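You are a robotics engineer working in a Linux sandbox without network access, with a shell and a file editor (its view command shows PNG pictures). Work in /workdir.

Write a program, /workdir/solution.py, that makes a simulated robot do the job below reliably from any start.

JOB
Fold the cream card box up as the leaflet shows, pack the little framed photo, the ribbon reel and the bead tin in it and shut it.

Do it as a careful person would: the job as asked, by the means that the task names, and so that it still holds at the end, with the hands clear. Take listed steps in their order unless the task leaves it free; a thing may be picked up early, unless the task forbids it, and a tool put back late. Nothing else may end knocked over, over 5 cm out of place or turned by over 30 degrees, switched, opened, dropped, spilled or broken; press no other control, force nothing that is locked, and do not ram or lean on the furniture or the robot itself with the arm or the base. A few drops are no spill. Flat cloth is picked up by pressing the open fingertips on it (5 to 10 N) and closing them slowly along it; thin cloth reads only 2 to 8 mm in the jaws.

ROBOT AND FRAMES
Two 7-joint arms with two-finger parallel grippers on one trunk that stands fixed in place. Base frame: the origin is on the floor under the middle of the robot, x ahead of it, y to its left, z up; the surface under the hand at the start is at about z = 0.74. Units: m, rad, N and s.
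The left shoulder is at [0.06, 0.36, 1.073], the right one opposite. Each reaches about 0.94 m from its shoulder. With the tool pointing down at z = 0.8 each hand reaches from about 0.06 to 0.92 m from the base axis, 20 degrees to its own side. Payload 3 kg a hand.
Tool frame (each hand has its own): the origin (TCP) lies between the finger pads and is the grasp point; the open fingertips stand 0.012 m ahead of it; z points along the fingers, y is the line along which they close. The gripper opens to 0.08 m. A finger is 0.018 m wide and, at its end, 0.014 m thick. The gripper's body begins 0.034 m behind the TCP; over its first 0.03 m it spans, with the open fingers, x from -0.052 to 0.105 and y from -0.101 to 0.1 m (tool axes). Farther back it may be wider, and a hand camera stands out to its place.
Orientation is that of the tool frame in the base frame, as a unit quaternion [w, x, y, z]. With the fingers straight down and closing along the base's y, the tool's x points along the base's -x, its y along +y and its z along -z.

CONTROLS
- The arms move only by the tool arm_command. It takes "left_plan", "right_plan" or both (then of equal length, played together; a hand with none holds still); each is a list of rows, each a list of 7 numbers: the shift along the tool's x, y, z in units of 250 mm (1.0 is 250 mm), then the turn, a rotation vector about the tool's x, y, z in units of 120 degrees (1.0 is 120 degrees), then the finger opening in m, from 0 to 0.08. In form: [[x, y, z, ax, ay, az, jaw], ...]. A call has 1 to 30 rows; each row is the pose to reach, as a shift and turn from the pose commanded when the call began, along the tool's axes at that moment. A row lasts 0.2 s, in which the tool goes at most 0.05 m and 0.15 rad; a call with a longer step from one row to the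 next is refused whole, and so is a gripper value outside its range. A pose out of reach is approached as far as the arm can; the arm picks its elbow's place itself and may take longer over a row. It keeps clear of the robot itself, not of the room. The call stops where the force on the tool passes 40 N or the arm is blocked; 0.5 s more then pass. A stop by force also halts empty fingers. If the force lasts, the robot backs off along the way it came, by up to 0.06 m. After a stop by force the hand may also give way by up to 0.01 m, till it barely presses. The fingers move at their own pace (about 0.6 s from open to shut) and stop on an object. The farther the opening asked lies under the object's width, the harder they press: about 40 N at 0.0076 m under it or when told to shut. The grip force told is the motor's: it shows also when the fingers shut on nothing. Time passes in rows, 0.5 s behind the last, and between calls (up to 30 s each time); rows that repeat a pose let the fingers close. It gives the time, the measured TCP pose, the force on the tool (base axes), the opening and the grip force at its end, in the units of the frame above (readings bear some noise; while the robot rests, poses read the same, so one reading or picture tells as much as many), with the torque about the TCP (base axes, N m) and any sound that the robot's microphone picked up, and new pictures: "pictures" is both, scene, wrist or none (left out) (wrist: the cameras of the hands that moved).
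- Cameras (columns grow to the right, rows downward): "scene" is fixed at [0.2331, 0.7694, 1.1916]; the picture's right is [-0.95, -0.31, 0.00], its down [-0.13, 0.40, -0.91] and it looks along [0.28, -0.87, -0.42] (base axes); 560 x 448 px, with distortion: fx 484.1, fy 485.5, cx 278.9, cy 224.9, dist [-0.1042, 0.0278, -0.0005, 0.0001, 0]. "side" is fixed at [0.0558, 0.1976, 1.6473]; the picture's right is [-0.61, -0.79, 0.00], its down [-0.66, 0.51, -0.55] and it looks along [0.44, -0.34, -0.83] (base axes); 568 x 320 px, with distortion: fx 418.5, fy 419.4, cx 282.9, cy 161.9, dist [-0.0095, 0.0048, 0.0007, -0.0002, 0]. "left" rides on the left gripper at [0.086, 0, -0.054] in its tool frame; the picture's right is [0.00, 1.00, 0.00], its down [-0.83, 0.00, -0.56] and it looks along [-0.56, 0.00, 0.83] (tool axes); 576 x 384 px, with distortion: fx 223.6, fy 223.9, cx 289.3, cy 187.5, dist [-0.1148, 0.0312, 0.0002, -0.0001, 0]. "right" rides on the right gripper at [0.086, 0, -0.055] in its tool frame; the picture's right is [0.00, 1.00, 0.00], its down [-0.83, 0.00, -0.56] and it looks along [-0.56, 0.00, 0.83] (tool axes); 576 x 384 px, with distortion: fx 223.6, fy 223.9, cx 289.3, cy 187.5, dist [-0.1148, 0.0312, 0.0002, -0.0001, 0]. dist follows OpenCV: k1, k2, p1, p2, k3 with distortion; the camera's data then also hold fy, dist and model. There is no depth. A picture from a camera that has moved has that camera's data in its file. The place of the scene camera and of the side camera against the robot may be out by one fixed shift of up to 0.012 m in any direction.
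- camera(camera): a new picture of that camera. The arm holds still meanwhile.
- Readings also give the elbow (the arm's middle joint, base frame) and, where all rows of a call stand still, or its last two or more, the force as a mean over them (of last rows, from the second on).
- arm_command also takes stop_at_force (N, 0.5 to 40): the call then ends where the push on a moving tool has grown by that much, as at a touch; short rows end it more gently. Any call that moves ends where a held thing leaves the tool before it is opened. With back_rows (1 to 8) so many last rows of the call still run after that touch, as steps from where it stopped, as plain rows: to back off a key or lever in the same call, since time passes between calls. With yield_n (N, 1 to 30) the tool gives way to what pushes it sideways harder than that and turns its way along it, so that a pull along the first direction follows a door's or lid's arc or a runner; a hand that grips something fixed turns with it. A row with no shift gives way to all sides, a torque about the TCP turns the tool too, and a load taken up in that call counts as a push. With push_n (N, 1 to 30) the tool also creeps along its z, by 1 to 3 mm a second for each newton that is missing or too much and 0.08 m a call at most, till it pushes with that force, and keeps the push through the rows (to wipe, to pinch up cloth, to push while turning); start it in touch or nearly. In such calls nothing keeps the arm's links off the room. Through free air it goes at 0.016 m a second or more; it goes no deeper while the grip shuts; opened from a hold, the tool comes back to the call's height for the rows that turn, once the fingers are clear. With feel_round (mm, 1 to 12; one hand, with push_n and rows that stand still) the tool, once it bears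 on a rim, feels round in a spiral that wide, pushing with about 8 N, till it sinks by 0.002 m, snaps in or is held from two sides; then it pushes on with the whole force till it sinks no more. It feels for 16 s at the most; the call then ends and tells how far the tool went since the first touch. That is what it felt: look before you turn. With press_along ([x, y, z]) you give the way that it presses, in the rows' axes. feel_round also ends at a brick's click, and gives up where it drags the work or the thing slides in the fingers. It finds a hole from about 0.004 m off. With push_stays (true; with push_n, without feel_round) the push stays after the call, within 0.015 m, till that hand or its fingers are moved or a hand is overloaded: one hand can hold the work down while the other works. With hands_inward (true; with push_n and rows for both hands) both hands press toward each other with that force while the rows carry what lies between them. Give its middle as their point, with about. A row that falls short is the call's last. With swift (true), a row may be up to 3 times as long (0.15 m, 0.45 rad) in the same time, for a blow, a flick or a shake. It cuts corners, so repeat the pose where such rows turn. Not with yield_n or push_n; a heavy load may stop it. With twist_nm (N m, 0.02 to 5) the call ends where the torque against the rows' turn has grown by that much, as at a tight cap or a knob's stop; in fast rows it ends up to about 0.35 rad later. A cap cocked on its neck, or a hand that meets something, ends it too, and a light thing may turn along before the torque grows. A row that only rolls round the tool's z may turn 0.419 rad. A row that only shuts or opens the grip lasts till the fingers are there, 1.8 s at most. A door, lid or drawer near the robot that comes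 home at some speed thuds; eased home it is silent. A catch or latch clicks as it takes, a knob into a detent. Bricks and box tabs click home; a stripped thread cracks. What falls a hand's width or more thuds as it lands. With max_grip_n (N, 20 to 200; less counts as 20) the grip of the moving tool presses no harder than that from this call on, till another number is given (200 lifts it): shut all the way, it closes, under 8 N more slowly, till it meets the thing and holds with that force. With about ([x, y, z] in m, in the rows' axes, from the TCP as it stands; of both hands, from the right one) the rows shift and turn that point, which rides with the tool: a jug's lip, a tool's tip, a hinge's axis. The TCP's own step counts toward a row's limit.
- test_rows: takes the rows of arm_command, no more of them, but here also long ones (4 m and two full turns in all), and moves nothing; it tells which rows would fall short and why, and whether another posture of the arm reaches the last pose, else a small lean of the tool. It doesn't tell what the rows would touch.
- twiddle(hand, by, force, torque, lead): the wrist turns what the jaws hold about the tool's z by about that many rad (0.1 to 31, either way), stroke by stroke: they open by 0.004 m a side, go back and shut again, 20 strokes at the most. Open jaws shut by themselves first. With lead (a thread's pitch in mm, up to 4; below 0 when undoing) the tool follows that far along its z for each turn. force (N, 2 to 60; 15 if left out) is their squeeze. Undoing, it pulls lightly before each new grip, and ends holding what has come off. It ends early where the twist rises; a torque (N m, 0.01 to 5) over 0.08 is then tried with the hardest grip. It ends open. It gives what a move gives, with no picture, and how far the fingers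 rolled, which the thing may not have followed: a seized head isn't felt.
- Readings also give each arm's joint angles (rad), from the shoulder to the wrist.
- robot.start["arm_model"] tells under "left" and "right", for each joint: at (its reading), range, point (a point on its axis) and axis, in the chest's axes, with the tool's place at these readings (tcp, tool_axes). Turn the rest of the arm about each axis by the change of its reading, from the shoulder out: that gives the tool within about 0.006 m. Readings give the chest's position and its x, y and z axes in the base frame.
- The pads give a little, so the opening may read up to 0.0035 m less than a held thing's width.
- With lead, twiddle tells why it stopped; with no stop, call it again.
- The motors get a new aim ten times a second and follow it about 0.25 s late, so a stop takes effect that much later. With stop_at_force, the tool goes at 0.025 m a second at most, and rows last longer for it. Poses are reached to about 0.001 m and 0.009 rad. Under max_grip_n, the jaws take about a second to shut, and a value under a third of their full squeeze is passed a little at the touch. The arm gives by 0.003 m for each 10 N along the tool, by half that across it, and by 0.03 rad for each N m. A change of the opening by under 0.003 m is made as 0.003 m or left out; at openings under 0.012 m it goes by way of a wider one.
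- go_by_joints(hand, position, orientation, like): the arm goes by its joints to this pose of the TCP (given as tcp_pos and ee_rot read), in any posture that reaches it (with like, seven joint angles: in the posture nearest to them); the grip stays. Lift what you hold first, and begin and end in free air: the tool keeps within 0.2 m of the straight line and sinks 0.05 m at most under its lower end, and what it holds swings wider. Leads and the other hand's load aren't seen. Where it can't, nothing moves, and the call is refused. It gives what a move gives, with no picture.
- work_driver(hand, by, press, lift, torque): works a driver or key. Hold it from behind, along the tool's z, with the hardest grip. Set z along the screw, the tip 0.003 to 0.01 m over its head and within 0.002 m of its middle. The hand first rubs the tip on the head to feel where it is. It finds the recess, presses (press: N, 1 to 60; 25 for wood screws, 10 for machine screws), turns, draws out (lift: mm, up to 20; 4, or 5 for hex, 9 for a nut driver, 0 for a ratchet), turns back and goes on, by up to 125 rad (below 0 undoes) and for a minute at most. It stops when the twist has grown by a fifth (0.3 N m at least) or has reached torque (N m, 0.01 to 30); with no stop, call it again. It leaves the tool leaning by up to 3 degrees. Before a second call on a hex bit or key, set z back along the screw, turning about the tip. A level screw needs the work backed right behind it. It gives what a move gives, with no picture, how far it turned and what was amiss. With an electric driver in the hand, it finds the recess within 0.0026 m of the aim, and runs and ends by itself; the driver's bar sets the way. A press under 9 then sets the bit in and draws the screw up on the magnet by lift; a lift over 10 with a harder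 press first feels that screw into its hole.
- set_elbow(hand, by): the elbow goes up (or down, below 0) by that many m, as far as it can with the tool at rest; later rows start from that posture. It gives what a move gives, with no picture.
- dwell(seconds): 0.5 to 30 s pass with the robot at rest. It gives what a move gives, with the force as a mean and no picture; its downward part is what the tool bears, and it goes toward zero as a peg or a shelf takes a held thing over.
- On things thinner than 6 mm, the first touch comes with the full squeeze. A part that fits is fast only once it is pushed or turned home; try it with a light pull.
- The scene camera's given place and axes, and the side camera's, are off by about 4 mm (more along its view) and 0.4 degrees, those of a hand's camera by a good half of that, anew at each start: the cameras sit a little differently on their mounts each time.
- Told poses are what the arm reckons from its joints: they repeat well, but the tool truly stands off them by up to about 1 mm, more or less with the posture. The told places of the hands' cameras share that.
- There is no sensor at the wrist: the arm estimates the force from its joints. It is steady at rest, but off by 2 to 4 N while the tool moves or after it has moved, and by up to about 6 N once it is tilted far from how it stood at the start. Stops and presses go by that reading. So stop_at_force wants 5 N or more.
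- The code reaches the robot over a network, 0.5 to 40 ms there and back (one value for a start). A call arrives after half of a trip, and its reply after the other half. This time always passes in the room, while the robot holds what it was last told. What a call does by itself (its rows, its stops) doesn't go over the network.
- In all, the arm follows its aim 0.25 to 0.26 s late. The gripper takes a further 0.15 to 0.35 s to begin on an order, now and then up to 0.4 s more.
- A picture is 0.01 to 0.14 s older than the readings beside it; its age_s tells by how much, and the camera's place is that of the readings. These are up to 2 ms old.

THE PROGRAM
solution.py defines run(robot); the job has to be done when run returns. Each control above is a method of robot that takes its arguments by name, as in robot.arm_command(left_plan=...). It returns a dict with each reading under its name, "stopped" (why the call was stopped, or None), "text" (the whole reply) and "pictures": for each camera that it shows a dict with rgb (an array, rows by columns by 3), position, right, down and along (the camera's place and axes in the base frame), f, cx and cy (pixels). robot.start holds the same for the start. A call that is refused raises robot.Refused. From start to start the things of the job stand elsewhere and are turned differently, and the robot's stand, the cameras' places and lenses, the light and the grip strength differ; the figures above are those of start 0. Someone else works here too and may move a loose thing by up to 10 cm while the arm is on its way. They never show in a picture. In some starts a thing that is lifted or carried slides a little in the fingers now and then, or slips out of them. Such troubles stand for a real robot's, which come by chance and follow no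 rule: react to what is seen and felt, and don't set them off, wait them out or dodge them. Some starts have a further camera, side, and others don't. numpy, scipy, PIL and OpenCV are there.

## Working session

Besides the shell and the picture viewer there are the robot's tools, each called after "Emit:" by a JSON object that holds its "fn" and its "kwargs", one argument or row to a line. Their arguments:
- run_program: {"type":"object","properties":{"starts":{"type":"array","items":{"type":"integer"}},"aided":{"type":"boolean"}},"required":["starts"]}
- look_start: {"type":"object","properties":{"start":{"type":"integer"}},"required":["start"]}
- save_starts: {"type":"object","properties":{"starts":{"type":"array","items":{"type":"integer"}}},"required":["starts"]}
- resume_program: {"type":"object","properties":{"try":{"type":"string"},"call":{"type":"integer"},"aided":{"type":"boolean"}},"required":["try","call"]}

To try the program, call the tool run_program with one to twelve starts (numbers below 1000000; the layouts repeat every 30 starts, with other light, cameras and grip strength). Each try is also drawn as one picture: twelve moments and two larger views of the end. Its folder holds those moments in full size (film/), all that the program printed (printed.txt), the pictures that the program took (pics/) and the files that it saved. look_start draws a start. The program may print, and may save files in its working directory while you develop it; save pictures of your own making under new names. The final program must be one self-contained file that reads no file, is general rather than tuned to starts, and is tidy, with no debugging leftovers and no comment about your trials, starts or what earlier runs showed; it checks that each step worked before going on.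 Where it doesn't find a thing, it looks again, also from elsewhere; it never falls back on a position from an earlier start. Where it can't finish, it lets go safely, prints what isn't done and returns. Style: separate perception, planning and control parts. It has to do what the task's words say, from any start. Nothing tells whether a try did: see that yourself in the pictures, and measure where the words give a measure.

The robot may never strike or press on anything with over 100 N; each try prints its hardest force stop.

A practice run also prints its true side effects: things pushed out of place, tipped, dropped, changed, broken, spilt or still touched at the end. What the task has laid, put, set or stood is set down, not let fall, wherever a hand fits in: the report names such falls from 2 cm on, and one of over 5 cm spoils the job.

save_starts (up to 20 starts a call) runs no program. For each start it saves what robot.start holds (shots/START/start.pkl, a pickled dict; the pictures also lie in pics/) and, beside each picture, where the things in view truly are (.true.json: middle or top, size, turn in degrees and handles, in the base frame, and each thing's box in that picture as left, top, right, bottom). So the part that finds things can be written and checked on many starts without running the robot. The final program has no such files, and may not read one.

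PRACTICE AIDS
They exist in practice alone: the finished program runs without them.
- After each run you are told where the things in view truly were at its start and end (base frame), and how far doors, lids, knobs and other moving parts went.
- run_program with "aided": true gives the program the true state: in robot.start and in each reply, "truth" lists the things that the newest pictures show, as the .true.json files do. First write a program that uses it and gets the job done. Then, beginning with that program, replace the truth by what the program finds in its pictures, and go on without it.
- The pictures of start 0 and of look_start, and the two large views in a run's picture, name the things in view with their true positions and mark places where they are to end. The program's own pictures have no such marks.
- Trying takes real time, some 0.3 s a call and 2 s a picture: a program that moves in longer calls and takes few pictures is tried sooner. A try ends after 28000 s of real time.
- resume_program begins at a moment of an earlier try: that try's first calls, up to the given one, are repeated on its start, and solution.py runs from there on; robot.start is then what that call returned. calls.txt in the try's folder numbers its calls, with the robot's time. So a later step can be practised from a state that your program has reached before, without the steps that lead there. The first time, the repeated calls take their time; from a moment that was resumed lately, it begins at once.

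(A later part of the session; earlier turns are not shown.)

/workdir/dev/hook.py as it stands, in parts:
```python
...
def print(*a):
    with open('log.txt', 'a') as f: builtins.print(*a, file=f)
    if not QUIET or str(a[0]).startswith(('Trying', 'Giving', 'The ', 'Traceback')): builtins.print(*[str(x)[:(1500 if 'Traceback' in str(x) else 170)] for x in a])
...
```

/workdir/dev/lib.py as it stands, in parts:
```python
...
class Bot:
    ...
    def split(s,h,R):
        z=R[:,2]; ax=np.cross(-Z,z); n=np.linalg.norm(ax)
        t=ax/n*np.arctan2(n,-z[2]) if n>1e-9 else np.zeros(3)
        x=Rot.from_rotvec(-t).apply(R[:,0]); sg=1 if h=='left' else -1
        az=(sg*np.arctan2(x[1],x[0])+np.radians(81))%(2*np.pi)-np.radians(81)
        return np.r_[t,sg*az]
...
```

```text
truly, at the start (base frame, m): cream card box middle [0.602, -0.086, 0.741], turned 2.0 degrees; little framed photo middle [0.737, 0.277, 0.748], turned -82.0 degrees; cream card box inside top [0.602, -0.085, 0.743], turned 2.0 degrees; ribbon reel middle [0.59, 0.284, 0.749], turned -97.0 degrees; bead tin middle [0.635, -0.334, 0.749], turned -109.0 degrees; cream card box left front ear middle [0.497, -0.192, 0.741], turned to -0.0 degrees (shut 90.0, open 0.0); cream card box inner wall middle [0.608, -0.237, 0.741], turned to 0.0 degrees (shut 90.0, open 0.0); cream card box wall top middle [0.607, -0.212, 0.741], turned to -0.0 degrees (shut 90.0, open 0.0); cream card box front wall middle [0.606, -0.186, 0.741], turned to -0.0 degrees (shut 90.0, open 0.0); cream card box lid flap middle [0.592, 0.196, 0.741], turned to 0.0 degrees (shut 90.0, open 0.0); cream card box left side middle [0.493, -0.09, 0.741], turned to 0.0 degrees (shut 90.0, open 0.0); cardboard base middle [0.578, -0.479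, 0.745], turned 74.0 degrees; cream card box right front ear middle [0.715, -0.184, 0.741], turned to -0.0 degrees (shut 90.0, open 0.0); cream card box lid middle [0.595, 0.107, 0.741], turned to 0.0 degrees (shut 90.0, open 0.0); cream card box left lid wing middle [0.496, 0.106, 0.741], turned to 0.0 degrees (shut 90.0, open 0.0); cream card box right lid wing middle [0.694, 0.113, 0.741], turned to 0.0 degrees (shut 90.0, open 0.0)
truly, at the end (base frame, m): cream card box middle [0.555, -0.061, 0.741], turned -1.0 degrees; little framed photo middle [0.524, -0.073, 0.751], turned 179.0 degrees; cream card box inside top [0.555, -0.06, 0.743], turned -1.0 degrees; ribbon reel middle [0.578, -0.023, 0.752], turned -127.0 degrees; bead tin middle [0.59, -0.086, 0.752], turned -91.0 degrees; cream card box wall top middle [0.554, -0.135, 0.787], turned to 89.6 degrees (shut 90.0, open 0.0); cream card box front wall middle [0.554, -0.138, 0.764], turned to 89.3 degrees (shut 90.0, open 0.0); cream card box inner wall middle [0.554, -0.131, 0.764], turned to 89.5 degrees (shut 90.0, open 0.0); cream card box lid flap middle [0.554, -0.127, 0.765], turned to 85.6 degrees (shut 90.0, open 0.0); cream card box left front ear middle [0.496, -0.134, 0.764], turned to 89.6 degrees (shut 90.0, open 0.0); cream card box right front ear middle [0.612, -0.135, 0.764], turned to 89.6 degrees (shut 90.0, open 0.0); cream card box back wall middle [0.556, 0.016, 0.764], turned to 87.3 degrees (shut 90.0, open 0.0); cream card box left back ear middle [0.494, 0.013, 0.764], turned to 89.4 degrees (shut 90.0, open 0.0); cream card box right back ear middle [0.617, 0.011, 0.764], turned to 89.4 degrees (shut 90.0, open 0.0); cream card box lid middle [0.555, -0.054, 0.785], turned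 to 94.0 degrees (shut 90.0, open 0.0); cream card box left lid wing middle [0.473, -0.056, 0.768], turned to 92.5 degrees (shut 90.0, open 0.0)
truly, parts that move: cream card box left front ear turns from 90 (shut) to 0 (open) degrees: -0 at the start, -26.4 to 159.1 on the way, 89.6 at the end; cream card box inner wall turns from 90 (shut) to 0 (open) degrees: 0 at the start, 0 to 101.5 on the way, 89.5 at the end; cream card box wall top turns from 90 (shut) to 0 (open) degrees: -0 at the start, -0.1 to 97.6 on the way, 89.6 at the end; cream card box front wall turns from 90 (shut) to 0 (open) degrees: -0 at the start, -0.1 to 90.7 on the way, 89.3 at the end; cream card box lid flap turns from 90 (shut) to 0 (open) degrees: 0 at the start, 0 to 101.5 on the way, 85.6 at the end; cream card box left side turns from 90 (shut) to 0 (open) degrees: 0 at the start, 0 to 145.6 on the way, 89.4 at the end; cream card box right front ear turns from 90 (shut) to 0 (open) degrees: -0 at the start, -27.9 to 152.4 on the way, 89.6 at the end; cream card box lid turns from 90 (shut) to 0 (open) degrees: 0 at the start, -0.7 to 94 on the way, 94 at the end
The box is folded, packed and shut.

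start 2026: the program ran to its end; ended at 874 s after 428 calls; force stops 0; side effects: none; picture: runs/102_start2026/film.png
truly, at the start (base frame, m): cream card box middle [0.616, 0.028, 0.741], turned -160.0 degrees; little framed photo middle [0.708, 0.255, 0.748], turned -109.0 degrees; cream card box inside top [0.616, 0.026, 0.743], turned -160.0 degrees; ribbon reel middle [0.59, 0.292, 0.749], turned -67.0 degrees; bead tin middle [0.638, -0.343, 0.749], turned -100.0 degrees; cream card box inner wall middle [0.564, 0.169, 0.741], turned to 0.0 degrees (shut 90.0, open 0.0); cream card box wall top middle [0.573, 0.145, 0.741], turned to -0.0 degrees (shut 90.0, open 0.0); cream card box right lid wing middle [0.59, -0.19, 0.741], turned to 0.0 degrees (shut 90.0, open 0.0); cream card box lid middle [0.682, -0.154, 0.741], turned to 0.0 degrees (shut 90.0, open 0.0); cream card box front wall middle [0.582, 0.121, 0.741], turned to -0.0 degrees (shut 90.0, open 0.0); cream card box right back ear middle [0.547, -0.102, 0.741], turned to 0.0 degrees (shut 90.0, open 0.0); cream card box lid flap middle [0.712, -0.238, 0.741], turned to 0.0 degrees (shut 90.0, open 0.0); cream card box back wall middle [0.65, -0.065, 0.741], turned to -0.0 degrees (shut 90.0, open 0.0); cream card box right front ear middle [0.478, 0.086, 0.741], turned to -0.0 degrees (shut 90.0, open 0.0); cream card box left front ear middle [0.683, 0.161, 0.741], turned to -0.0 degrees (shut 90.0, open 0.0); cream card box left lid wing middle [0.776, -0.123, 0.741], turned to 0.0 degrees (shut 90.0, open 0.0)
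truly, at the end (base frame, m): cream card box middle [0.547, 0.044, 0.741], turned -178.0 degrees; little framed photo middle [0.58, 0.06, 0.751], turned -178.0 degrees; cream card box inside top [0.547, 0.042, 0.743], turned -178.0 degrees; ribbon reel middle [0.524, 0.006, 0.752], turned -92.0 degrees; bead tin middle [0.509, 0.067, 0.752], turned -88.0 degrees; cream card box wall top middle [0.543, 0.117, 0.787], turned to 89.3 degrees (shut 90.0, open 0.0); cream card box front wall middle [0.543, 0.121, 0.764], turned to 89.3 degrees (shut 90.0, open 0.0); cream card box inner wall middle [0.544, 0.113, 0.764], turned to 89.8 degrees (shut 90.0, open 0.0); cream card box lid flap middle [0.544, 0.109, 0.763], turned to 85.0 degrees (shut 90.0, open 0.0); cream card box right front ear middle [0.485, 0.115, 0.764], turned to 89.6 degrees (shut 90.0, open 0.0); cream card box left front ear middle [0.601, 0.12, 0.764], turned to 89.6 degrees (shut 90.0, open 0.0); cream card box back wall middle [0.55, -0.034, 0.764], turned to 87.3 degrees (shut 90.0, open 0.0); cream card box right back ear middle [0.488, -0.032, 0.764], turned to 89.4 degrees (shut 90.0, open 0.0); cream card box left back ear middle [0.611, -0.027, 0.764], turned to 89.4 degrees (shut 90.0, open 0.0); cream card box lid middle [0.547, 0.037, 0.784], turned to 94.6 degrees (shut 90.0, open 0.0); cream card box right lid wing middle [0.466, 0.036, 0.767], turned to 93.5 degrees (shut 90.0, open 0.0)
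truly, parts that move: cream card box inner wall turns from 90 (shut) to 0 (open) degrees: 0 at the start, 0 to 108.6 on the way, 89.8 at the end; cream card box wall top turns from 90 (shut) to 0 (open) degrees: -0 at the start, -0.3 to 97.8 on the way, 89.3 at the end; cream card box right lid wing turns from 90 (shut) to 0 (open) degrees: 0 at the start, 0 to 158.2 on the way, 93.5 at the end; cream card box lid turns from 90 (shut) to 0 (open) degrees: 0 at the start, -0.7 to 94.6 on the way, 94.6 at the end; cream card box front wall turns from 90 (shut) to 0 (open) degrees: -0 at the start, -0.1 to 90.7 on the way, 89.3 at the end; cream card box right back ear turns from 90 (shut) to 0 (open) degrees: 0 at the start, -26.5 to 155.9 on the way, 89.4 at the end; cream card box lid flap turns from 90 (shut) to 0 (open) degrees: 0 at the start, 0 to 104 on the way, 85 at the end; cream card box back wall turns from 90 (shut) to 0 (open) degrees: -0 at the start, -0.1 to 90.7 on the way, 87.3 at the end
The box is folded, packed and shut.

start 2028: the program ran to its end; ended at 1018 s after 513 calls; force stops 0; side effects: none; picture: runs/102_start2028/film.png
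truly, at the start (base frame, m): cream card box middle [0.517, 0.07, 0.741], turned -158.0 degrees; little framed photo middle [0.604, 0.315, 0.748], turned -101.0 degrees; cream card box inside top [0.518, 0.069, 0.743], turned -158.0 degrees; ribbon reel middle [0.486, 0.345, 0.749], turned -109.0 degrees; bead tin middle [0.542, -0.278, 0.749], turned -123.0 degrees; cream card box inner wall middle [0.462, 0.21, 0.741], turned to 0.0 degrees (shut 90.0, open 0.0); cream card box wall top middle [0.471, 0.186, 0.741], turned to -0.0 degrees (shut 90.0, open 0.0); cream card box left front ear middle [0.581, 0.205, 0.741], turned to -0.0 degrees (shut 90.0, open 0.0); cream card box front wall middle [0.481, 0.162, 0.741], turned to -0.0 degrees (shut 90.0, open 0.0); cream card box right back ear middle [0.453, -0.062, 0.741], turned to 0.0 degrees (shut 90.0, open 0.0); cream card box right side middle [0.416, 0.03, 0.741], turned to 0.0 degrees (shut 90.0, open 0.0); cream card box right lid wing middle [0.498, -0.149, 0.741], turned to 0.0 degrees (shut 90.0, open 0.0); cream card box back wall middle [0.554, -0.022, 0.741], turned to -0.0 degrees (shut 90.0, open 0.0); cream card box right front ear middle [0.378, 0.124, 0.741], turned to -0.0 degrees (shut 90.0, open 0.0); cream card box lid middle [0.589, -0.109, 0.741], turned to 0.0 degrees (shut 90.0, open 0.0); cream card box left side middle [0.619, 0.111, 0.741], turned to 0.0 degrees (shut 90.0, open 0.0)
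truly, at the end (base frame, m): cream card box middle [0.487, 0.063, 0.741], turned 180.0 degrees; little framed photo middle [0.519, 0.077, 0.751], turned 179.0 degrees; cream card box inside top [0.487, 0.061, 0.743], turned 180.0 degrees; ribbon reel middle [0.462, 0.026, 0.752], turned -139.0 degrees; bead tin middle [0.45, 0.091, 0.752], turned -91.0 degrees; cream card box wall top middle [0.487, 0.137, 0.787], turned to 88.0 degrees (shut 90.0, open 0.0); cream card box front wall middle [0.487, 0.14, 0.764], turned to 89.3 degrees (shut 90.0, open 0.0); cream card box inner wall middle [0.487, 0.133, 0.765], turned to 91.1 degrees (shut 90.0, open 0.0); cream card box lid flap middle [0.487, 0.128, 0.763], turned to 84.7 degrees (shut 90.0, open 0.0); cream card box right front ear middle [0.429, 0.137, 0.764], turned to 89.6 degrees (shut 90.0, open 0.0); cream card box left front ear middle [0.545, 0.136, 0.764], turned to 89.6 degrees (shut 90.0, open 0.0); cream card box back wall middle [0.486, -0.015, 0.764], turned to 87.4 degrees (shut 90.0, open 0.0); cream card box right back ear middle [0.425, -0.01, 0.764], turned to 89.6 degrees (shut 90.0, open 0.0); cream card box left back ear middle [0.548, -0.011, 0.764], turned to 89.5 degrees (shut 90.0, open 0.0); cream card box lid middle [0.487, 0.056, 0.784], turned to 94.9 degrees (shut 90.0, open 0.0); cream card box right lid wing middle [0.406, 0.059, 0.766], turned to 93.7 degrees (shut 90.0, open 0.0)
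truly, parts that move: cream card box inner wall turns from 90 (shut) to 0 (open) degrees: 0 at the start, 0 to 109.5 on the way, 91.1 at the end; cream card box wall top turns from 90 (shut) to 0 (open) degrees: -0 at the start, -0.4 to 94 on the way, 88 at the end; cream card box left front ear turns from 90 (shut) to 0 (open) degrees: -0 at the start, -27.9 to 153.2 on the way, 89.6 at the end; cream card box front wall turns from 90 (shut) to 0 (open) degrees: -0 at the start, -0.1 to 90.7 on the way, 89.3 at the end; cream card box right back ear turns from 90 (shut) to 0 (open) degrees: 0 at the start, -27.9 to 156.3 on the way, 89.6 at the end; cream card box right side turns from 90 (shut) to 0 (open) degrees: 0 at the start, 0 to 146.4 on the way, 89.5 at the end; cream card box right lid wing turns from 90 (shut) to 0 (open) degrees: 0 at the start, 0 to 158.5 on the way, 93.7 at the end; cream card box back wall turns from 90 (shut) to 0 (open) degrees: -0 at the start, -0.1 to 90.6 on the way, 87.4 at the end
Trying to pack the little framed photo: stopped in row 5 (left hand): the held thing left the tool; the commanded pose is now the measured one.
The box is folded, packed and shut.

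start 2029: the program ran to its end; ended at 907 s after 445 calls; force stops 0; side effects: none; picture: runs/102_start2029/film.png
truly, at the start (base frame, m): cream card box middle [0.62, -0.137, 0.741], turned -26.0 degrees; little framed photo middle [0.702, 0.27, 0.748], turned -70.0 degrees; cream card box inside top [0.62, -0.136, 0.743], turned -26.0 degrees; ribbon reel middle [0.604, 0.203, 0.749], turned -104.0 degrees; bead tin middle [0.617, -0.391, 0.749], turned -75.0 degrees; cream card box wall top middle [0.565, -0.25, 0.741], turned to -0.0 degrees (shut 90.0, open 0.0); cream card box front wall middle [0.577, -0.227, 0.741], turned to -0.0 degrees (shut 90.0, open 0.0); cream card box inner wall middle [0.554, -0.273, 0.741], turned to 0.0 degrees (shut 90.0, open 0.0); cream card box right front ear middle [0.674, -0.276, 0.741], turned to -0.0 degrees (shut 90.0, open 0.0); cream card box left front ear middle [0.477, -0.182, 0.741], turned to -0.0 degrees (shut 90.0, open 0.0); cream card box right side middle [0.718, -0.185, 0.741], turned to 0.0 degrees (shut 90.0, open 0.0); cream card box left side middle [0.521, -0.09, 0.741], turned to 0.0 degrees (shut 90.0, open 0.0); cream card box left lid wing middle [0.615, 0.082, 0.741], turned to 0.0 degrees (shut 90.0, open 0.0); cream card box lid flap middle [0.742, 0.118, 0.741], turned to 0.0 degrees (shut 90.0, open 0.0); cream card box back wall middle [0.663, -0.048, 0.741], turned to -0.0 degrees (shut 90.0, open 0.0); cream card box lid middle [0.703, 0.037, 0.741], turned to 0.0 degrees (shut 90.0, open 0.0)
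truly, at the end (base frame, m): cream card box middle [0.558, -0.083, 0.741], turned 1.0 degrees; little framed photo middle [0.526, -0.102, 0.751], turned -179.0 degrees; cream card box inside top [0.558, -0.082, 0.743], turned 1.0 degrees; ribbon reel middle [0.581, -0.049, 0.752], turned -126.0 degrees; bead tin middle [0.595, -0.107, 0.752], turned -89.0 degrees; cream card box wall top middle [0.56, -0.157, 0.787], turned to 88.8 degrees (shut 90.0, open 0.0); cream card box front wall middle [0.56, -0.16, 0.764], turned to 89.3 degrees (shut 90.0, open 0.0); cream card box inner wall middle [0.56, -0.153, 0.765], turned to 90.3 degrees (shut 90.0, open 0.0); cream card box lid flap middle [0.56, -0.149, 0.765], turned to 85.7 degrees (shut 90.0, open 0.0); cream card box left front ear middle [0.502, -0.158, 0.764], turned to 89.6 degrees (shut 90.0, open 0.0); cream card box right front ear middle [0.618, -0.155, 0.764], turned to 89.6 degrees (shut 90.0, open 0.0); cream card box back wall middle [0.557, -0.006, 0.764], turned to 87.3 degrees (shut 90.0, open 0.0); cream card box right back ear middle [0.618, -0.009, 0.764], turned to 89.4 degrees (shut 90.0, open 0.0); cream card box left back ear middle [0.495, -0.011, 0.764], turned to 89.4 degrees (shut 90.0, open 0.0); cream card box lid middle [0.558, -0.076, 0.785], turned to 93.9 degrees (shut 90.0, open 0.0); cream card box left lid wing middle [0.477, -0.081, 0.768], turned to 93.2 degrees (shut 90.0, open 0.0)
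truly, parts that move: cream card box wall top turns from 90 (shut) to 0 (open) degrees: -0 at the start, -0.3 to 97.5 on the way, 88.8 at the end; cream card box front wall turns from 90 (shut) to 0 (open) degrees: -0 at the start, -0.1 to 90.7 on the way, 89.3 at the end; cream card box inner wall turns from 90 (shut) to 0 (open) degrees: 0 at the start, 0 to 99.9 on the way, 90.3 at the end; cream card box right front ear turns from 90 (shut) to 0 (open) degrees: -0 at the start, -25.1 to 156.8 on the way, 89.6 at the end; cream card box left front ear turns from 90 (shut) to 0 (open) degrees: -0 at the start, -26.1 to 156.7 on the way, 89.6 at the end; cream card box right side turns from 90 (shut) to 0 (open) degrees: 0 at the start, 0 to 145.1 on the way, 89.4 at the end; cream card box left side turns from 90 (shut) to 0 (open) degrees: 0 at the start, 0 to 145.4 on the way, 89.4 at the end; cream card box left lid wing turns from 90 (shut) to 0 (open) degrees: 0 at the start, 0 to 157.8 on the way, 93.2 at the end
The box is folded, packed and shut.
```

```bash
cd /workdir; python3 - <<'EOF'
import glob,cv2,numpy as np
rows=[]
for s in (2019,2028,2018):
    fs=sorted(glob.glob(f'runs/102_start{s}/pics/*.png'),key=lambda f:int(f.split('/')[-1].split('_')[0]))[-4:]
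    print(fs)
    rows.append(np.hstack([cv2.resize(cv2.imread(f),(480,320)) for f in fs]))
cv2.imwrite('out/a.png',np.vstack(rows))
EOF
grep -n -i "stop\|left the tool" runs/102_start2011/calls.txt runs/102_start2028/calls.txt runs/102_start2018/calls.txt | cut -c1-250 | grep -v "stop_at_force" | head
```

```text
['runs/102_start2019/pics/484_left.png', 'runs/102_start2019/pics/485_right.png', 'runs/102_start2019/pics/513_left.png', 'runs/102_start2019/pics/514_right.png']
['runs/102_start2028/pics/536_left.png', 'runs/102_start2028/pics/537_right.png', 'runs/102_start2028/pics/565_left.png', 'runs/102_start2028/pics/566_right.png']
['runs/102_start2018/pics/537_left.png', 'runs/102_start2018/pics/538_right.png', 'runs/102_start2018/pics/566_left.png', 'runs/102_start2018/pics/567_right.png']
```

View /workdir/out/a.png

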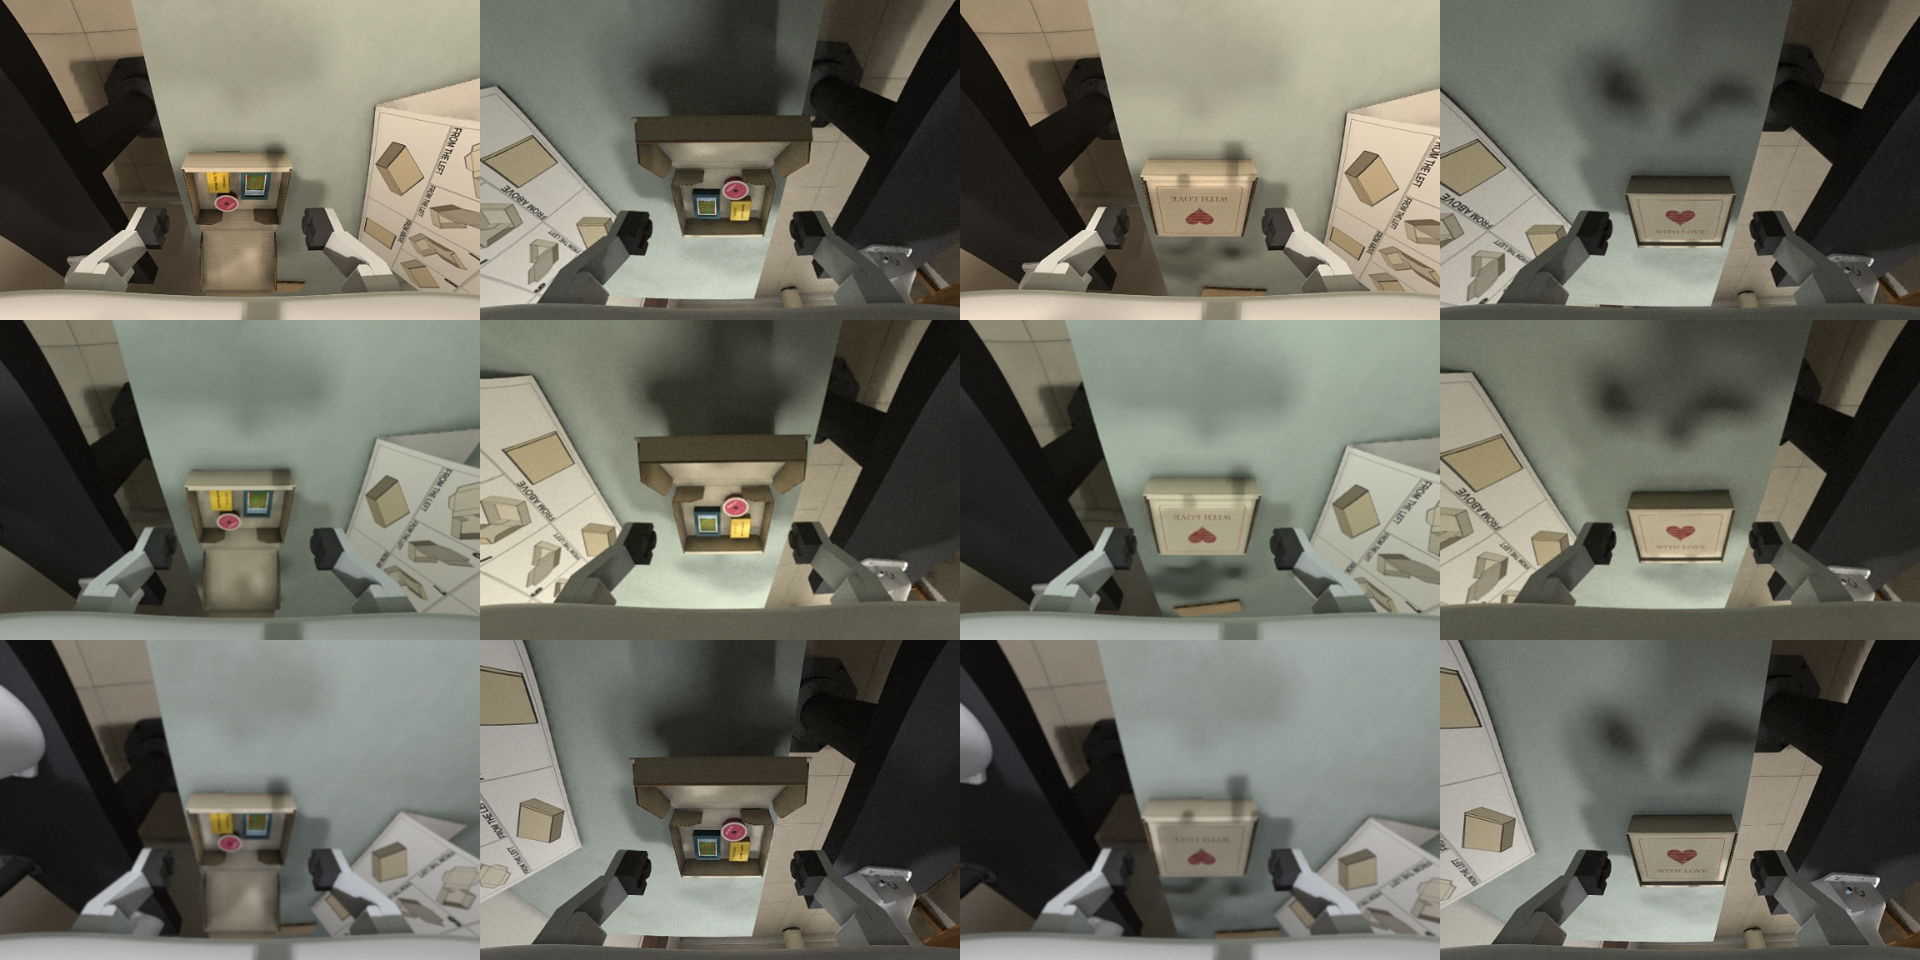

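```bash
cd /workdir; cmp solution.py dev/final_v2.py && echo same
```

```text
same
```

Emit:
{"fn": "run_program", "kwargs": {
  "starts": [3020,3021,3022,3023,3024,3025,3026,3027,3028,3029,3011,3007]
}}

```text
start 3020: the program ran to its end; ended at 1014 s after 505 calls; force stops 1, the hardest at 40 N; side effects: none; picture: runs/103_start3020/film.png
truly, at the start (base frame, m): cream card box middle [0.517, 0.086, 0.741], turned 176.0 degrees; little framed photo middle [0.622, 0.358, 0.748], turned -110.0 degrees; cream card box inside top [0.517, 0.084, 0.743], turned 176.0 degrees; ribbon reel middle [0.463, 0.337, 0.749], turned -101.0 degrees; bead tin middle [0.56, -0.27, 0.749], turned -74.0 degrees; cream card box inner wall middle [0.527, 0.236, 0.741], turned to 0.0 degrees (shut 90.0, open 0.0); cream card box right front ear middle [0.415, 0.195, 0.741], turned to -0.0 degrees (shut 90.0, open 0.0); cream card box wall top middle [0.525, 0.211, 0.741], turned to -0.0 degrees (shut 90.0, open 0.0); cream card box front wall middle [0.523, 0.185, 0.741], turned to -0.0 degrees (shut 90.0, open 0.0); cream card box left lid wing middle [0.603, -0.116, 0.741], turned to 0.0 degrees (shut 90.0, open 0.0); cream card box lid flap middle [0.498, -0.196, 0.741], turned to 0.0 degrees (shut 90.0, open 0.0); cream card box lid middle [0.504, -0.107, 0.741], turned to 0.0 degrees (shut 90.0, open 0.0); cream card box left back ear middle [0.619, -0.02, 0.741], turned to 0.0 degrees (shut 90.0, open 0.0); cream card box right side middle [0.408, 0.093, 0.741], turned to 0.0 degrees (shut 90.0, open 0.0); cream card box back wall middle [0.51, -0.013, 0.741], turned to -0.0 degrees (shut 90.0, open 0.0); cream card box left front ear middle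 [0.632, 0.18, 0.741], turned to -0.0 degrees (shut 90.0, open 0.0)
truly, at the end (base frame, m): cream card box middle [0.48, 0.082, 0.741], turned 179.0 degrees; little framed photo middle [0.514, 0.097, 0.751], turned 178.0 degrees; cream card box inside top [0.48, 0.08, 0.743], turned 179.0 degrees; ribbon reel middle [0.454, 0.047, 0.752], turned -135.0 degrees; bead tin middle [0.444, 0.109, 0.752], turned -91.0 degrees; cream card box wall top middle [0.481, 0.155, 0.787], turned to 88.6 degrees (shut 90.0, open 0.0); cream card box front wall middle [0.481, 0.159, 0.764], turned to 89.3 degrees (shut 90.0, open 0.0); cream card box inner wall middle [0.481, 0.152, 0.765], turned to 90.5 degrees (shut 90.0, open 0.0); cream card box lid flap middle [0.481, 0.147, 0.765], turned to 85.5 degrees (shut 90.0, open 0.0); cream card box right front ear middle [0.423, 0.156, 0.764], turned to 89.6 degrees (shut 90.0, open 0.0); cream card box left front ear middle [0.539, 0.154, 0.764], turned to 89.6 degrees (shut 90.0, open 0.0); cream card box back wall middle [0.479, 0.004, 0.764], turned to 87.3 degrees (shut 90.0, open 0.0); cream card box right back ear middle [0.417, 0.01, 0.764], turned to 89.4 degrees (shut 90.0, open 0.0); cream card box left back ear middle [0.54, 0.007, 0.764], turned to 89.4 degrees (shut 90.0, open 0.0); cream card box lid middle [0.48, 0.075, 0.785], turned to 94.1 degrees (shut 90.0, open 0.0); cream card box right lid wing middle [0.399, 0.079, 0.768], turned to 92.8 degrees (shut 90.0, open 0.0)
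truly, parts that move: cream card box inner wall turns from 90 (shut) to 0 (open) degrees: 0 at the start, 0 to 108.1 on the way, 90.5 at the end; cream card box right front ear turns from 90 (shut) to 0 (open) degrees: -0 at the start, -26.7 to 159.5 on the way, 89.6 at the end; cream card box wall top turns from 90 (shut) to 0 (open) degrees: -0 at the start, -0.2 to 97.6 on the way, 88.6 at the end; cream card box front wall turns from 90 (shut) to 0 (open) degrees: -0 at the start, -0.1 to 90.7 on the way, 89.3 at the end; cream card box left lid wing turns from 90 (shut) to 0 (open) degrees: 0 at the start, 0 to 158.2 on the way, 93.6 at the end; cream card box lid flap turns from 90 (shut) to 0 (open) degrees: 0 at the start, 0 to 100.2 on the way, 85.5 at the end; cream card box lid turns from 90 (shut) to 0 (open) degrees: 0 at the start, -0.7 to 94.1 on the way, 94.1 at the end; cream card box left back ear turns from 90 (shut) to 0 (open) degrees: 0 at the start, -27.9 to 158.5 on the way, 89.4 at the end
Trying to fold the near wing: stopped in row 4 (right hand): the force on the tool passed its limit at 40 N (the readings are from after the stop); the commanded pose is now the measured one.
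The box is folded, packed and shut.

start 3021: the program ran to its end; ended at 913 s after 447 calls; force stops 0; side effects: none; picture: runs/103_start3021/film.png
truly, at the start (base frame, m): cream card box middle [0.633, 0.129, 0.741], turned -169.0 degrees; little framed photo middle [0.744, 0.376, 0.748], turned -105.0 degrees; cream card box inside top [0.634, 0.127, 0.743], turned -169.0 degrees; ribbon reel middle [0.565, 0.366, 0.749], turned -121.0 degrees; bead tin middle [0.66, -0.257, 0.749], turned -79.0 degrees; cream card box right lid wing middle [0.575, -0.083, 0.741], turned to 0.0 degrees (shut 90.0, open 0.0); cream card box right back ear middle [0.546, 0.011, 0.741], turned to 0.0 degrees (shut 90.0, open 0.0); cream card box lid middle [0.672, -0.06, 0.741], turned to 0.0 degrees (shut 90.0, open 0.0); cream card box lid flap middle [0.69, -0.148, 0.741], turned to 0.0 degrees (shut 90.0, open 0.0); cream card box inner wall middle [0.603, 0.277, 0.741], turned to 0.0 degrees (shut 90.0, open 0.0); cream card box back wall middle [0.653, 0.032, 0.741], turned to -0.0 degrees (shut 90.0, open 0.0); cream card box wall top middle [0.608, 0.252, 0.741], turned to -0.0 degrees (shut 90.0, open 0.0); cream card box right front ear middle [0.506, 0.207, 0.741], turned to -0.0 degrees (shut 90.0, open 0.0); cream card box right side middle [0.526, 0.107, 0.741], turned to 0.0 degrees (shut 90.0, open 0.0); cream card box front wall middle [0.614, 0.226, 0.741], turned to -0.0 degrees (shut 90.0, open 0.0); cream card box left lid wing middle [0.769, -0.044, 0.741], turned to 0.0 degrees (shut 90.0, open 0.0)
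truly, at the end (base frame, m): cream card box middle [0.549, 0.062, 0.741], turned -178.0 degrees; little framed photo middle [0.581, 0.078, 0.751], turned -179.0 degrees; cream card box inside top [0.549, 0.06, 0.743], turned -178.0 degrees; ribbon reel middle [0.527, 0.024, 0.752], turned -148.0 degrees; bead tin middle [0.511, 0.087, 0.752], turned -88.0 degrees; cream card box wall top middle [0.546, 0.136, 0.787], turned to 87.5 degrees (shut 90.0, open 0.0); cream card box front wall middle [0.546, 0.139, 0.764], turned to 89.3 degrees (shut 90.0, open 0.0); cream card box inner wall middle [0.546, 0.132, 0.765], turned to 91.6 degrees (shut 90.0, open 0.0); cream card box lid flap middle [0.546, 0.127, 0.763], turned to 84.9 degrees (shut 90.0, open 0.0); cream card box right front ear middle [0.488, 0.133, 0.764], turned to 89.6 degrees (shut 90.0, open 0.0); cream card box left front ear middle [0.604, 0.138, 0.764], turned to 89.6 degrees (shut 90.0, open 0.0); cream card box back wall middle [0.552, -0.015, 0.764], turned to 87.4 degrees (shut 90.0, open 0.0); cream card box right back ear middle [0.491, -0.014, 0.764], turned to 89.5 degrees (shut 90.0, open 0.0); cream card box left back ear middle [0.613, -0.009, 0.764], turned to 89.4 degrees (shut 90.0, open 0.0); cream card box lid middle [0.549, 0.055, 0.784], turned to 94.7 degrees (shut 90.0, open 0.0); cream card box right lid wing middle [0.468, 0.054, 0.767], turned to 93.9 degrees (shut 90.0, open 0.0)
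truly, parts that move: cream card box right lid wing turns from 90 (shut) to 0 (open) degrees: 0 at the start, 0 to 158.7 on the way, 93.9 at the end; cream card box right back ear turns from 90 (shut) to 0 (open) degrees: 0 at the start, -26.2 to 159.4 on the way, 89.5 at the end; cream card box lid turns from 90 (shut) to 0 (open) degrees: 0 at the start, -0.7 to 94.7 on the way, 94.7 at the end; cream card box lid flap turns from 90 (shut) to 0 (open) degrees: 0 at the start, 0 to 103.2 on the way, 84.9 at the end; cream card box inner wall turns from 90 (shut) to 0 (open) degrees: 0 at the start, 0 to 106 on the way, 91.6 at the end; cream card box back wall turns from 90 (shut) to 0 (open) degrees: -0 at the start, -0 to 90.7 on the way, 87.4 at the end; cream card box wall top turns from 90 (shut) to 0 (open) degrees: -0 at the start, -0.2 to 97.7 on the way, 87.5 at the end; cream card box right front ear turns from 90 (shut) to 0 (open) degrees: -0 at the start, -26.3 to 156.5 on the way, 89.6 at the end
The box is folded, packed and shut.

start 3022: the program ran to its end; ended at 927 s after 465 calls; force stops 2, the hardest at 40 N; side effects: none; picture: runs/103_start3022/film.png
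truly, at the start (base frame, m): cream card box middle [0.618, -0.02, 0.741], turned -141.0 degrees; little framed photo middle [0.707, 0.216, 0.748], turned -107.0 degrees; cream card box inside top [0.619, -0.021, 0.743], turned -141.0 degrees; ribbon reel middle [0.588, 0.208, 0.749], turned -70.0 degrees; bead tin middle [0.602, -0.366, 0.749], turned -85.0 degrees; cream card box inner wall middle [0.525, 0.098, 0.741], turned to 0.0 degrees (shut 90.0, open 0.0); cream card box left front ear middle [0.64, 0.128, 0.741], turned to -0.0 degrees (shut 90.0, open 0.0); cream card box wall top middle [0.54, 0.078, 0.741], turned to -0.0 degrees (shut 90.0, open 0.0); cream card box right lid wing middle [0.663, -0.235, 0.741], turned to 0.0 degrees (shut 90.0, open 0.0); cream card box front wall middle [0.556, 0.058, 0.741], turned to -0.0 degrees (shut 90.0, open 0.0); cream card box right back ear middle [0.594, -0.165, 0.741], turned to 0.0 degrees (shut 90.0, open 0.0); cream card box lid middle [0.739, -0.171, 0.741], turned to 0.0 degrees (shut 90.0, open 0.0); cream card box back wall middle [0.68, -0.097, 0.741], turned to -0.0 degrees (shut 90.0, open 0.0); cream card box lid flap middle [0.794, -0.241, 0.741], turned to 0.0 degrees (shut 90.0, open 0.0); cream card box left side middle [0.704, 0.048, 0.741], turned to 0.0 degrees (shut 90.0, open 0.0); cream card box right side middle [0.533, -0.088, 0.741], turned to 0.0 degrees (shut 90.0, open 0.0)
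truly, at the end (base frame, m): cream card box middle [0.549, 0.026, 0.741], turned -178.0 degrees; cream card box inside top [0.549, 0.024, 0.743], turned -178.0 degrees; ribbon reel middle [0.526, -0.01, 0.752], turned -95.0 degrees; bead tin middle [0.512, 0.053, 0.752], turned -89.0 degrees; cream card box wall top middle [0.546, 0.1, 0.787], turned to 89.1 degrees (shut 90.0, open 0.0); cream card box front wall middle [0.546, 0.103, 0.764], turned to 89.3 degrees (shut 90.0, open 0.0); cream card box inner wall middle [0.547, 0.096, 0.764], turned to 90.0 degrees (shut 90.0, open 0.0); cream card box lid flap middle [0.547, 0.091, 0.765], turned to 85.4 degrees (shut 90.0, open 0.0); cream card box left front ear middle [0.605, 0.101, 0.764], turned to 89.6 degrees (shut 90.0, open 0.0); cream card box right front ear middle [0.488, 0.098, 0.764], turned to 89.6 degrees (shut 90.0, open 0.0); cream card box back wall middle [0.551, -0.051, 0.764], turned to 87.3 degrees (shut 90.0, open 0.0); cream card box left back ear middle [0.612, -0.045, 0.764], turned to 89.4 degrees (shut 90.0, open 0.0); cream card box right back ear middle [0.49, -0.049, 0.764], turned to 89.4 degrees (shut 90.0, open 0.0); cream card box lid middle [0.549, 0.019, 0.785], turned to 94.2 degrees (shut 90.0, open 0.0); cream card box left lid wing middle [0.63, 0.024, 0.767], turned to 92.6 degrees (shut 90.0, open 0.0); cream card box right lid wing middle [0.468, 0.019, 0.767], turned to 92.7 degrees (shut 90.0, open 0.0)
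truly, parts that move: cream card box inner wall turns from 90 (shut) to 0 (open) degrees: 0 at the start, 0 to 98.8 on the way, 90 at the end; cream card box left front ear turns from 90 (shut) to 0 (open) degrees: -0 at the start, -27.9 to 153.6 on the way, 89.6 at the end; cream card box wall top turns from 90 (shut) to 0 (open) degrees: -0 at the start, -0.4 to 98.3 on the way, 89.1 at the end; cream card box right lid wing turns from 90 (shut) to 0 (open) degrees: 0 at the start, 0 to 157.1 on the way, 92.7 at the end; cream card box front wall turns from 90 (shut) to 0 (open) degrees: -0 at the start, -0.1 to 90.7 on the way, 89.3 at the end; cream card box right back ear turns from 90 (shut) to 0 (open) degrees: 0 at the start, -27.9 to 152.8 on the way, 89.4 at the end; cream card box lid turns from 90 (shut) to 0 (open) degrees: 0 at the start, -0.7 to 94.2 on the way, 94.2 at the end; cream card box back wall turns from 90 (shut) to 0 (open) degrees: -0 at the start, -0.5 to 90.6 on the way, 87.3 at the end
Trying to pack the little framed photo: the fingers do not get down beside the little framed photo.
The box is folded, packed and shut.

start 3023: the program ran to its end; ended at 978 s after 474 calls; force stops 1, the hardest at 40 N; side effects: none; picture: runs/103_start3023/film.png
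truly, at the start (base frame, m): cream card box middle [0.581, 0.072, 0.741], turned -179.0 degrees; little framed photo middle [0.641, 0.312, 0.748], turned -57.0 degrees; cream card box inside top [0.581, 0.07, 0.743], turned -179.0 degrees; ribbon reel middle [0.498, 0.357, 0.749], turned -94.0 degrees; bead tin middle [0.555, -0.293, 0.749], turned -89.0 degrees; gift box leaflet middle [0.813, -0.07, 0.873], turned -97.0 degrees; cream card box left lid wing middle [0.684, -0.122, 0.741], turned to 0.0 degrees (shut 90.0, open 0.0); cream card box lid middle [0.585, -0.122, 0.741], turned to 0.0 degrees (shut 90.0, open 0.0); cream card box inner wall middle [0.577, 0.222, 0.741], turned to 0.0 degrees (shut 90.0, open 0.0); cream card box lid flap middle [0.587, -0.211, 0.741], turned to 0.0 degrees (shut 90.0, open 0.0); cream card box right front ear middle [0.469, 0.171, 0.741], turned to -0.0 degrees (shut 90.0, open 0.0); cream card box wall top middle [0.578, 0.197, 0.741], turned to -0.0 degrees (shut 90.0, open 0.0); cream card box left back ear middle [0.692, -0.025, 0.741], turned to 0.0 degrees (shut 90.0, open 0.0); cream card box front wall middle [0.578, 0.171, 0.741], turned to -0.0 degrees (shut 90.0, open 0.0); cream card box back wall middle [0.583, -0.028, 0.741], turned to -0.0 degrees (shut 90.0, open 0.0); cream card box right lid wing middle [0.486, -0.127, 0.741], turned to 0.0 degrees (shut 90.0, open 0.0)
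truly, at the end (base frame, m): cream card box middle [0.461, 0.105, 0.741], turned 179.0 degrees; little framed photo middle [0.493, 0.121, 0.751], turned 0.0 degrees; cream card box inside top [0.461, 0.104, 0.743], turned 179.0 degrees; ribbon reel middle [0.438, 0.068, 0.752], turned -124.0 degrees; bead tin middle [0.426, 0.133, 0.752], turned -91.0 degrees; cream card box wall top middle [0.462, 0.179, 0.787], turned to 82.4 degrees (shut 90.0, open 0.0); cream card box front wall middle [0.462, 0.182, 0.764], turned to 89.4 degrees (shut 90.0, open 0.0); cream card box inner wall middle [0.462, 0.175, 0.765], turned to 96.6 degrees (shut 90.0, open 0.0); cream card box lid flap middle [0.462, 0.17, 0.766], turned to 85.9 degrees (shut 90.0, open 0.0); cream card box left front ear middle [0.521, 0.178, 0.764], turned to 89.6 degrees (shut 90.0, open 0.0); cream card box right front ear middle [0.404, 0.179, 0.764], turned to 89.6 degrees (shut 90.0, open 0.0); cream card box back wall middle [0.46, 0.028, 0.764], turned to 87.3 degrees (shut 90.0, open 0.0); cream card box left back ear middle [0.522, 0.031, 0.764], turned to 89.4 degrees (shut 90.0, open 0.0); cream card box right back ear middle [0.399, 0.033, 0.764], turned to 89.4 degrees (shut 90.0, open 0.0); cream card box lid middle [0.461, 0.098, 0.785], turned to 93.7 degrees (shut 90.0, open 0.0); cream card box left lid wing middle [0.543, 0.1, 0.768], turned to 92.6 degrees (shut 90.0, open 0.0)
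truly, parts that move: cream card box left lid wing turns from 90 (shut) to 0 (open) degrees: 0 at the start, 0 to 156.6 on the way, 92.6 at the end; cream card box lid turns from 90 (shut) to 0 (open) degrees: 0 at the start, -0.7 to 93.7 on the way, 93.7 at the end; cream card box inner wall turns from 90 (shut) to 0 (open) degrees: 0 at the start, 0 to 122.6 on the way, 96.6 at the end; cream card box lid flap turns from 90 (shut) to 0 (open) degrees: 0 at the start, 0 to 100.6 on the way, 85.9 at the end; cream card box right front ear turns from 90 (shut) to 0 (open) degrees: -0 at the start, -26.2 to 153.4 on the way, 89.6 at the end; cream card box wall top turns from 90 (shut) to 0 (open) degrees: -0 at the start, -0.2 to 90.5 on the way, 82.4 at the end; cream card box left back ear turns from 90 (shut) to 0 (open) degrees: 0 at the start, -26.2 to 158.3 on the way, 89.4 at the end; cream card box front wall turns from 90 (shut) to 0 (open) degrees: -0 at the start, -0.2 to 90.7 on the way, 89.4 at the end
The box is folded, packed and shut.

start 3024: the program ran to its end; ended at 932 s after 470 calls; force stops 0; side effects: none; picture: runs/103_start3024/film.png
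truly, at the start (base frame, m): cream card box middle [0.641, 0.036, 0.741], turned 154.0 degrees; little framed photo middle [0.73, 0.314, 0.748], turned -93.0 degrees; cream card box inside top [0.64, 0.034, 0.743], turned 154.0 degrees; ribbon reel middle [0.585, 0.291, 0.749], turned -80.0 degrees; bead tin middle [0.612, -0.324, 0.749], turned -71.0 degrees; cream card box lid flap middle [0.518, -0.219, 0.741], turned to 0.0 degrees (shut 90.0, open 0.0); cream card box lid middle [0.557, -0.138, 0.741], turned to 0.0 degrees (shut 90.0, open 0.0); cream card box left lid wing middle [0.645, -0.184, 0.741], turned to 0.0 degrees (shut 90.0, open 0.0); cream card box right lid wing middle [0.466, -0.098, 0.741], turned to 0.0 degrees (shut 90.0, open 0.0); cream card box back wall middle [0.598, -0.054, 0.741], turned to -0.0 degrees (shut 90.0, open 0.0); cream card box right front ear middle [0.587, 0.175, 0.741], turned to -0.0 degrees (shut 90.0, open 0.0); cream card box left back ear middle [0.696, -0.1, 0.741], turned to 0.0 degrees (shut 90.0, open 0.0); cream card box right back ear middle [0.5, -0.006, 0.741], turned to 0.0 degrees (shut 90.0, open 0.0); cream card box inner wall middle [0.706, 0.171, 0.741], turned to 0.0 degrees (shut 90.0, open 0.0); cream card box wall top middle [0.695, 0.149, 0.741], turned to -0.0 degrees (shut 90.0, open 0.0); cream card box front wall middle [0.684, 0.125, 0.741], turned to -0.0 degrees (shut 90.0, open 0.0)
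truly, at the end (base frame, m): cream card box middle [0.547, 0.064, 0.741], turned -179.0 degrees; little framed photo middle [0.579, 0.08, 0.751], turned -179.0 degrees; cream card box inside top [0.547, 0.062, 0.743], turned -179.0 degrees; ribbon reel middle [0.524, 0.029, 0.752], turned -112.0 degrees; bead tin middle [0.51, 0.089, 0.752], turned -89.0 degrees; cream card box wall top middle [0.545, 0.137, 0.787], turned to 88.1 degrees (shut 90.0, open 0.0); cream card box front wall middle [0.545, 0.14, 0.764], turned to 89.3 degrees (shut 90.0, open 0.0); cream card box inner wall middle [0.545, 0.133, 0.765], turned to 90.9 degrees (shut 90.0, open 0.0); cream card box lid flap middle [0.545, 0.129, 0.764], turned to 85.1 degrees (shut 90.0, open 0.0); cream card box left front ear middle [0.603, 0.138, 0.764], turned to 89.6 degrees (shut 90.0, open 0.0); cream card box right front ear middle [0.487, 0.136, 0.764], turned to 89.6 degrees (shut 90.0, open 0.0); cream card box back wall middle [0.548, -0.014, 0.764], turned to 87.4 degrees (shut 90.0, open 0.0); cream card box left back ear middle [0.61, -0.008, 0.764], turned to 89.5 degrees (shut 90.0, open 0.0); cream card box right back ear middle [0.487, -0.011, 0.764], turned to 89.5 degrees (shut 90.0, open 0.0); cream card box lid middle [0.547, 0.057, 0.784], turned to 94.6 degrees (shut 90.0, open 0.0); cream card box left lid wing middle [0.628, 0.061, 0.767], turned to 92.8 degrees (shut 90.0, open 0.0)
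truly, parts that move: cream card box lid flap turns from 90 (shut) to 0 (open) degrees: 0 at the start, -0.1 to 102.6 on the way, 85.1 at the end; cream card box lid turns from 90 (shut) to 0 (open) degrees: 0 at the start, -0.6 to 94.6 on the way, 94.6 at the end; cream card box left lid wing turns from 90 (shut) to 0 (open) degrees: 0 at the start, 0 to 156.8 on the way, 92.8 at the end; cream card box right lid wing turns from 90 (shut) to 0 (open) degrees: 0 at the start, 0 to 158.2 on the way, 93.6 at the end; cream card box back wall turns from 90 (shut) to 0 (open) degrees: -0 at the start, -0.2 to 90.6 on the way, 87.4 at the end; cream card box right front ear turns from 90 (shut) to 0 (open) degrees: -0 at the start, -27.9 to 153.4 on the way, 89.6 at the end; cream card box left back ear turns from 90 (shut) to 0 (open) degrees: 0 at the start, -27.5 to 156.7 on the way, 89.5 at the end; cream card box right back ear turns from 90 (shut) to 0 (open) degrees: 0 at the start, -27.8 to 156.1 on the way, 89.5 at the end
The box is folded, packed and shut.

start 3025: the program ran to its end; ended at 1000 s after 472 calls; force stops 0; side effects: none; picture: runs/103_start3025/film.png
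truly, at the start (base frame, m): cream card box middle [0.712, 0.019, 0.741], turned -167.0 degrees; little framed photo middle [0.789, 0.295, 0.748], turned -106.0 degrees; cream card box inside top [0.712, 0.017, 0.743], turned -167.0 degrees; ribbon reel middle [0.661, 0.241, 0.749], turned -60.0 degrees; bead tin middle [0.693, -0.351, 0.749], turned -86.0 degrees; cream card box right lid wing middle [0.658, -0.194, 0.741], turned to 0.0 degrees (shut 90.0, open 0.0); cream card box right back ear middle [0.627, -0.101, 0.741], turned to 0.0 degrees (shut 90.0, open 0.0); cream card box lid middle [0.754, -0.169, 0.741], turned to 0.0 degrees (shut 90.0, open 0.0); cream card box back wall middle [0.734, -0.078, 0.741], turned to -0.0 degrees (shut 90.0, open 0.0); cream card box right side middle [0.606, -0.005, 0.741], turned to 0.0 degrees (shut 90.0, open 0.0); cream card box lid flap middle [0.774, -0.257, 0.741], turned to 0.0 degrees (shut 90.0, open 0.0); cream card box inner wall middle [0.679, 0.166, 0.741], turned to 0.0 degrees (shut 90.0, open 0.0); cream card box left lid wing middle [0.852, -0.151, 0.741], turned to 0.0 degrees (shut 90.0, open 0.0); cream card box wall top middle [0.685, 0.141, 0.741], turned to -0.0 degrees (shut 90.0, open 0.0); cream card box left back ear middle [0.84, -0.053, 0.741], turned to 0.0 degrees (shut 90.0, open 0.0); cream card box right front ear middle [0.583, 0.095, 0.741], turned to -0.0 degrees (shut 90.0, open 0.0)
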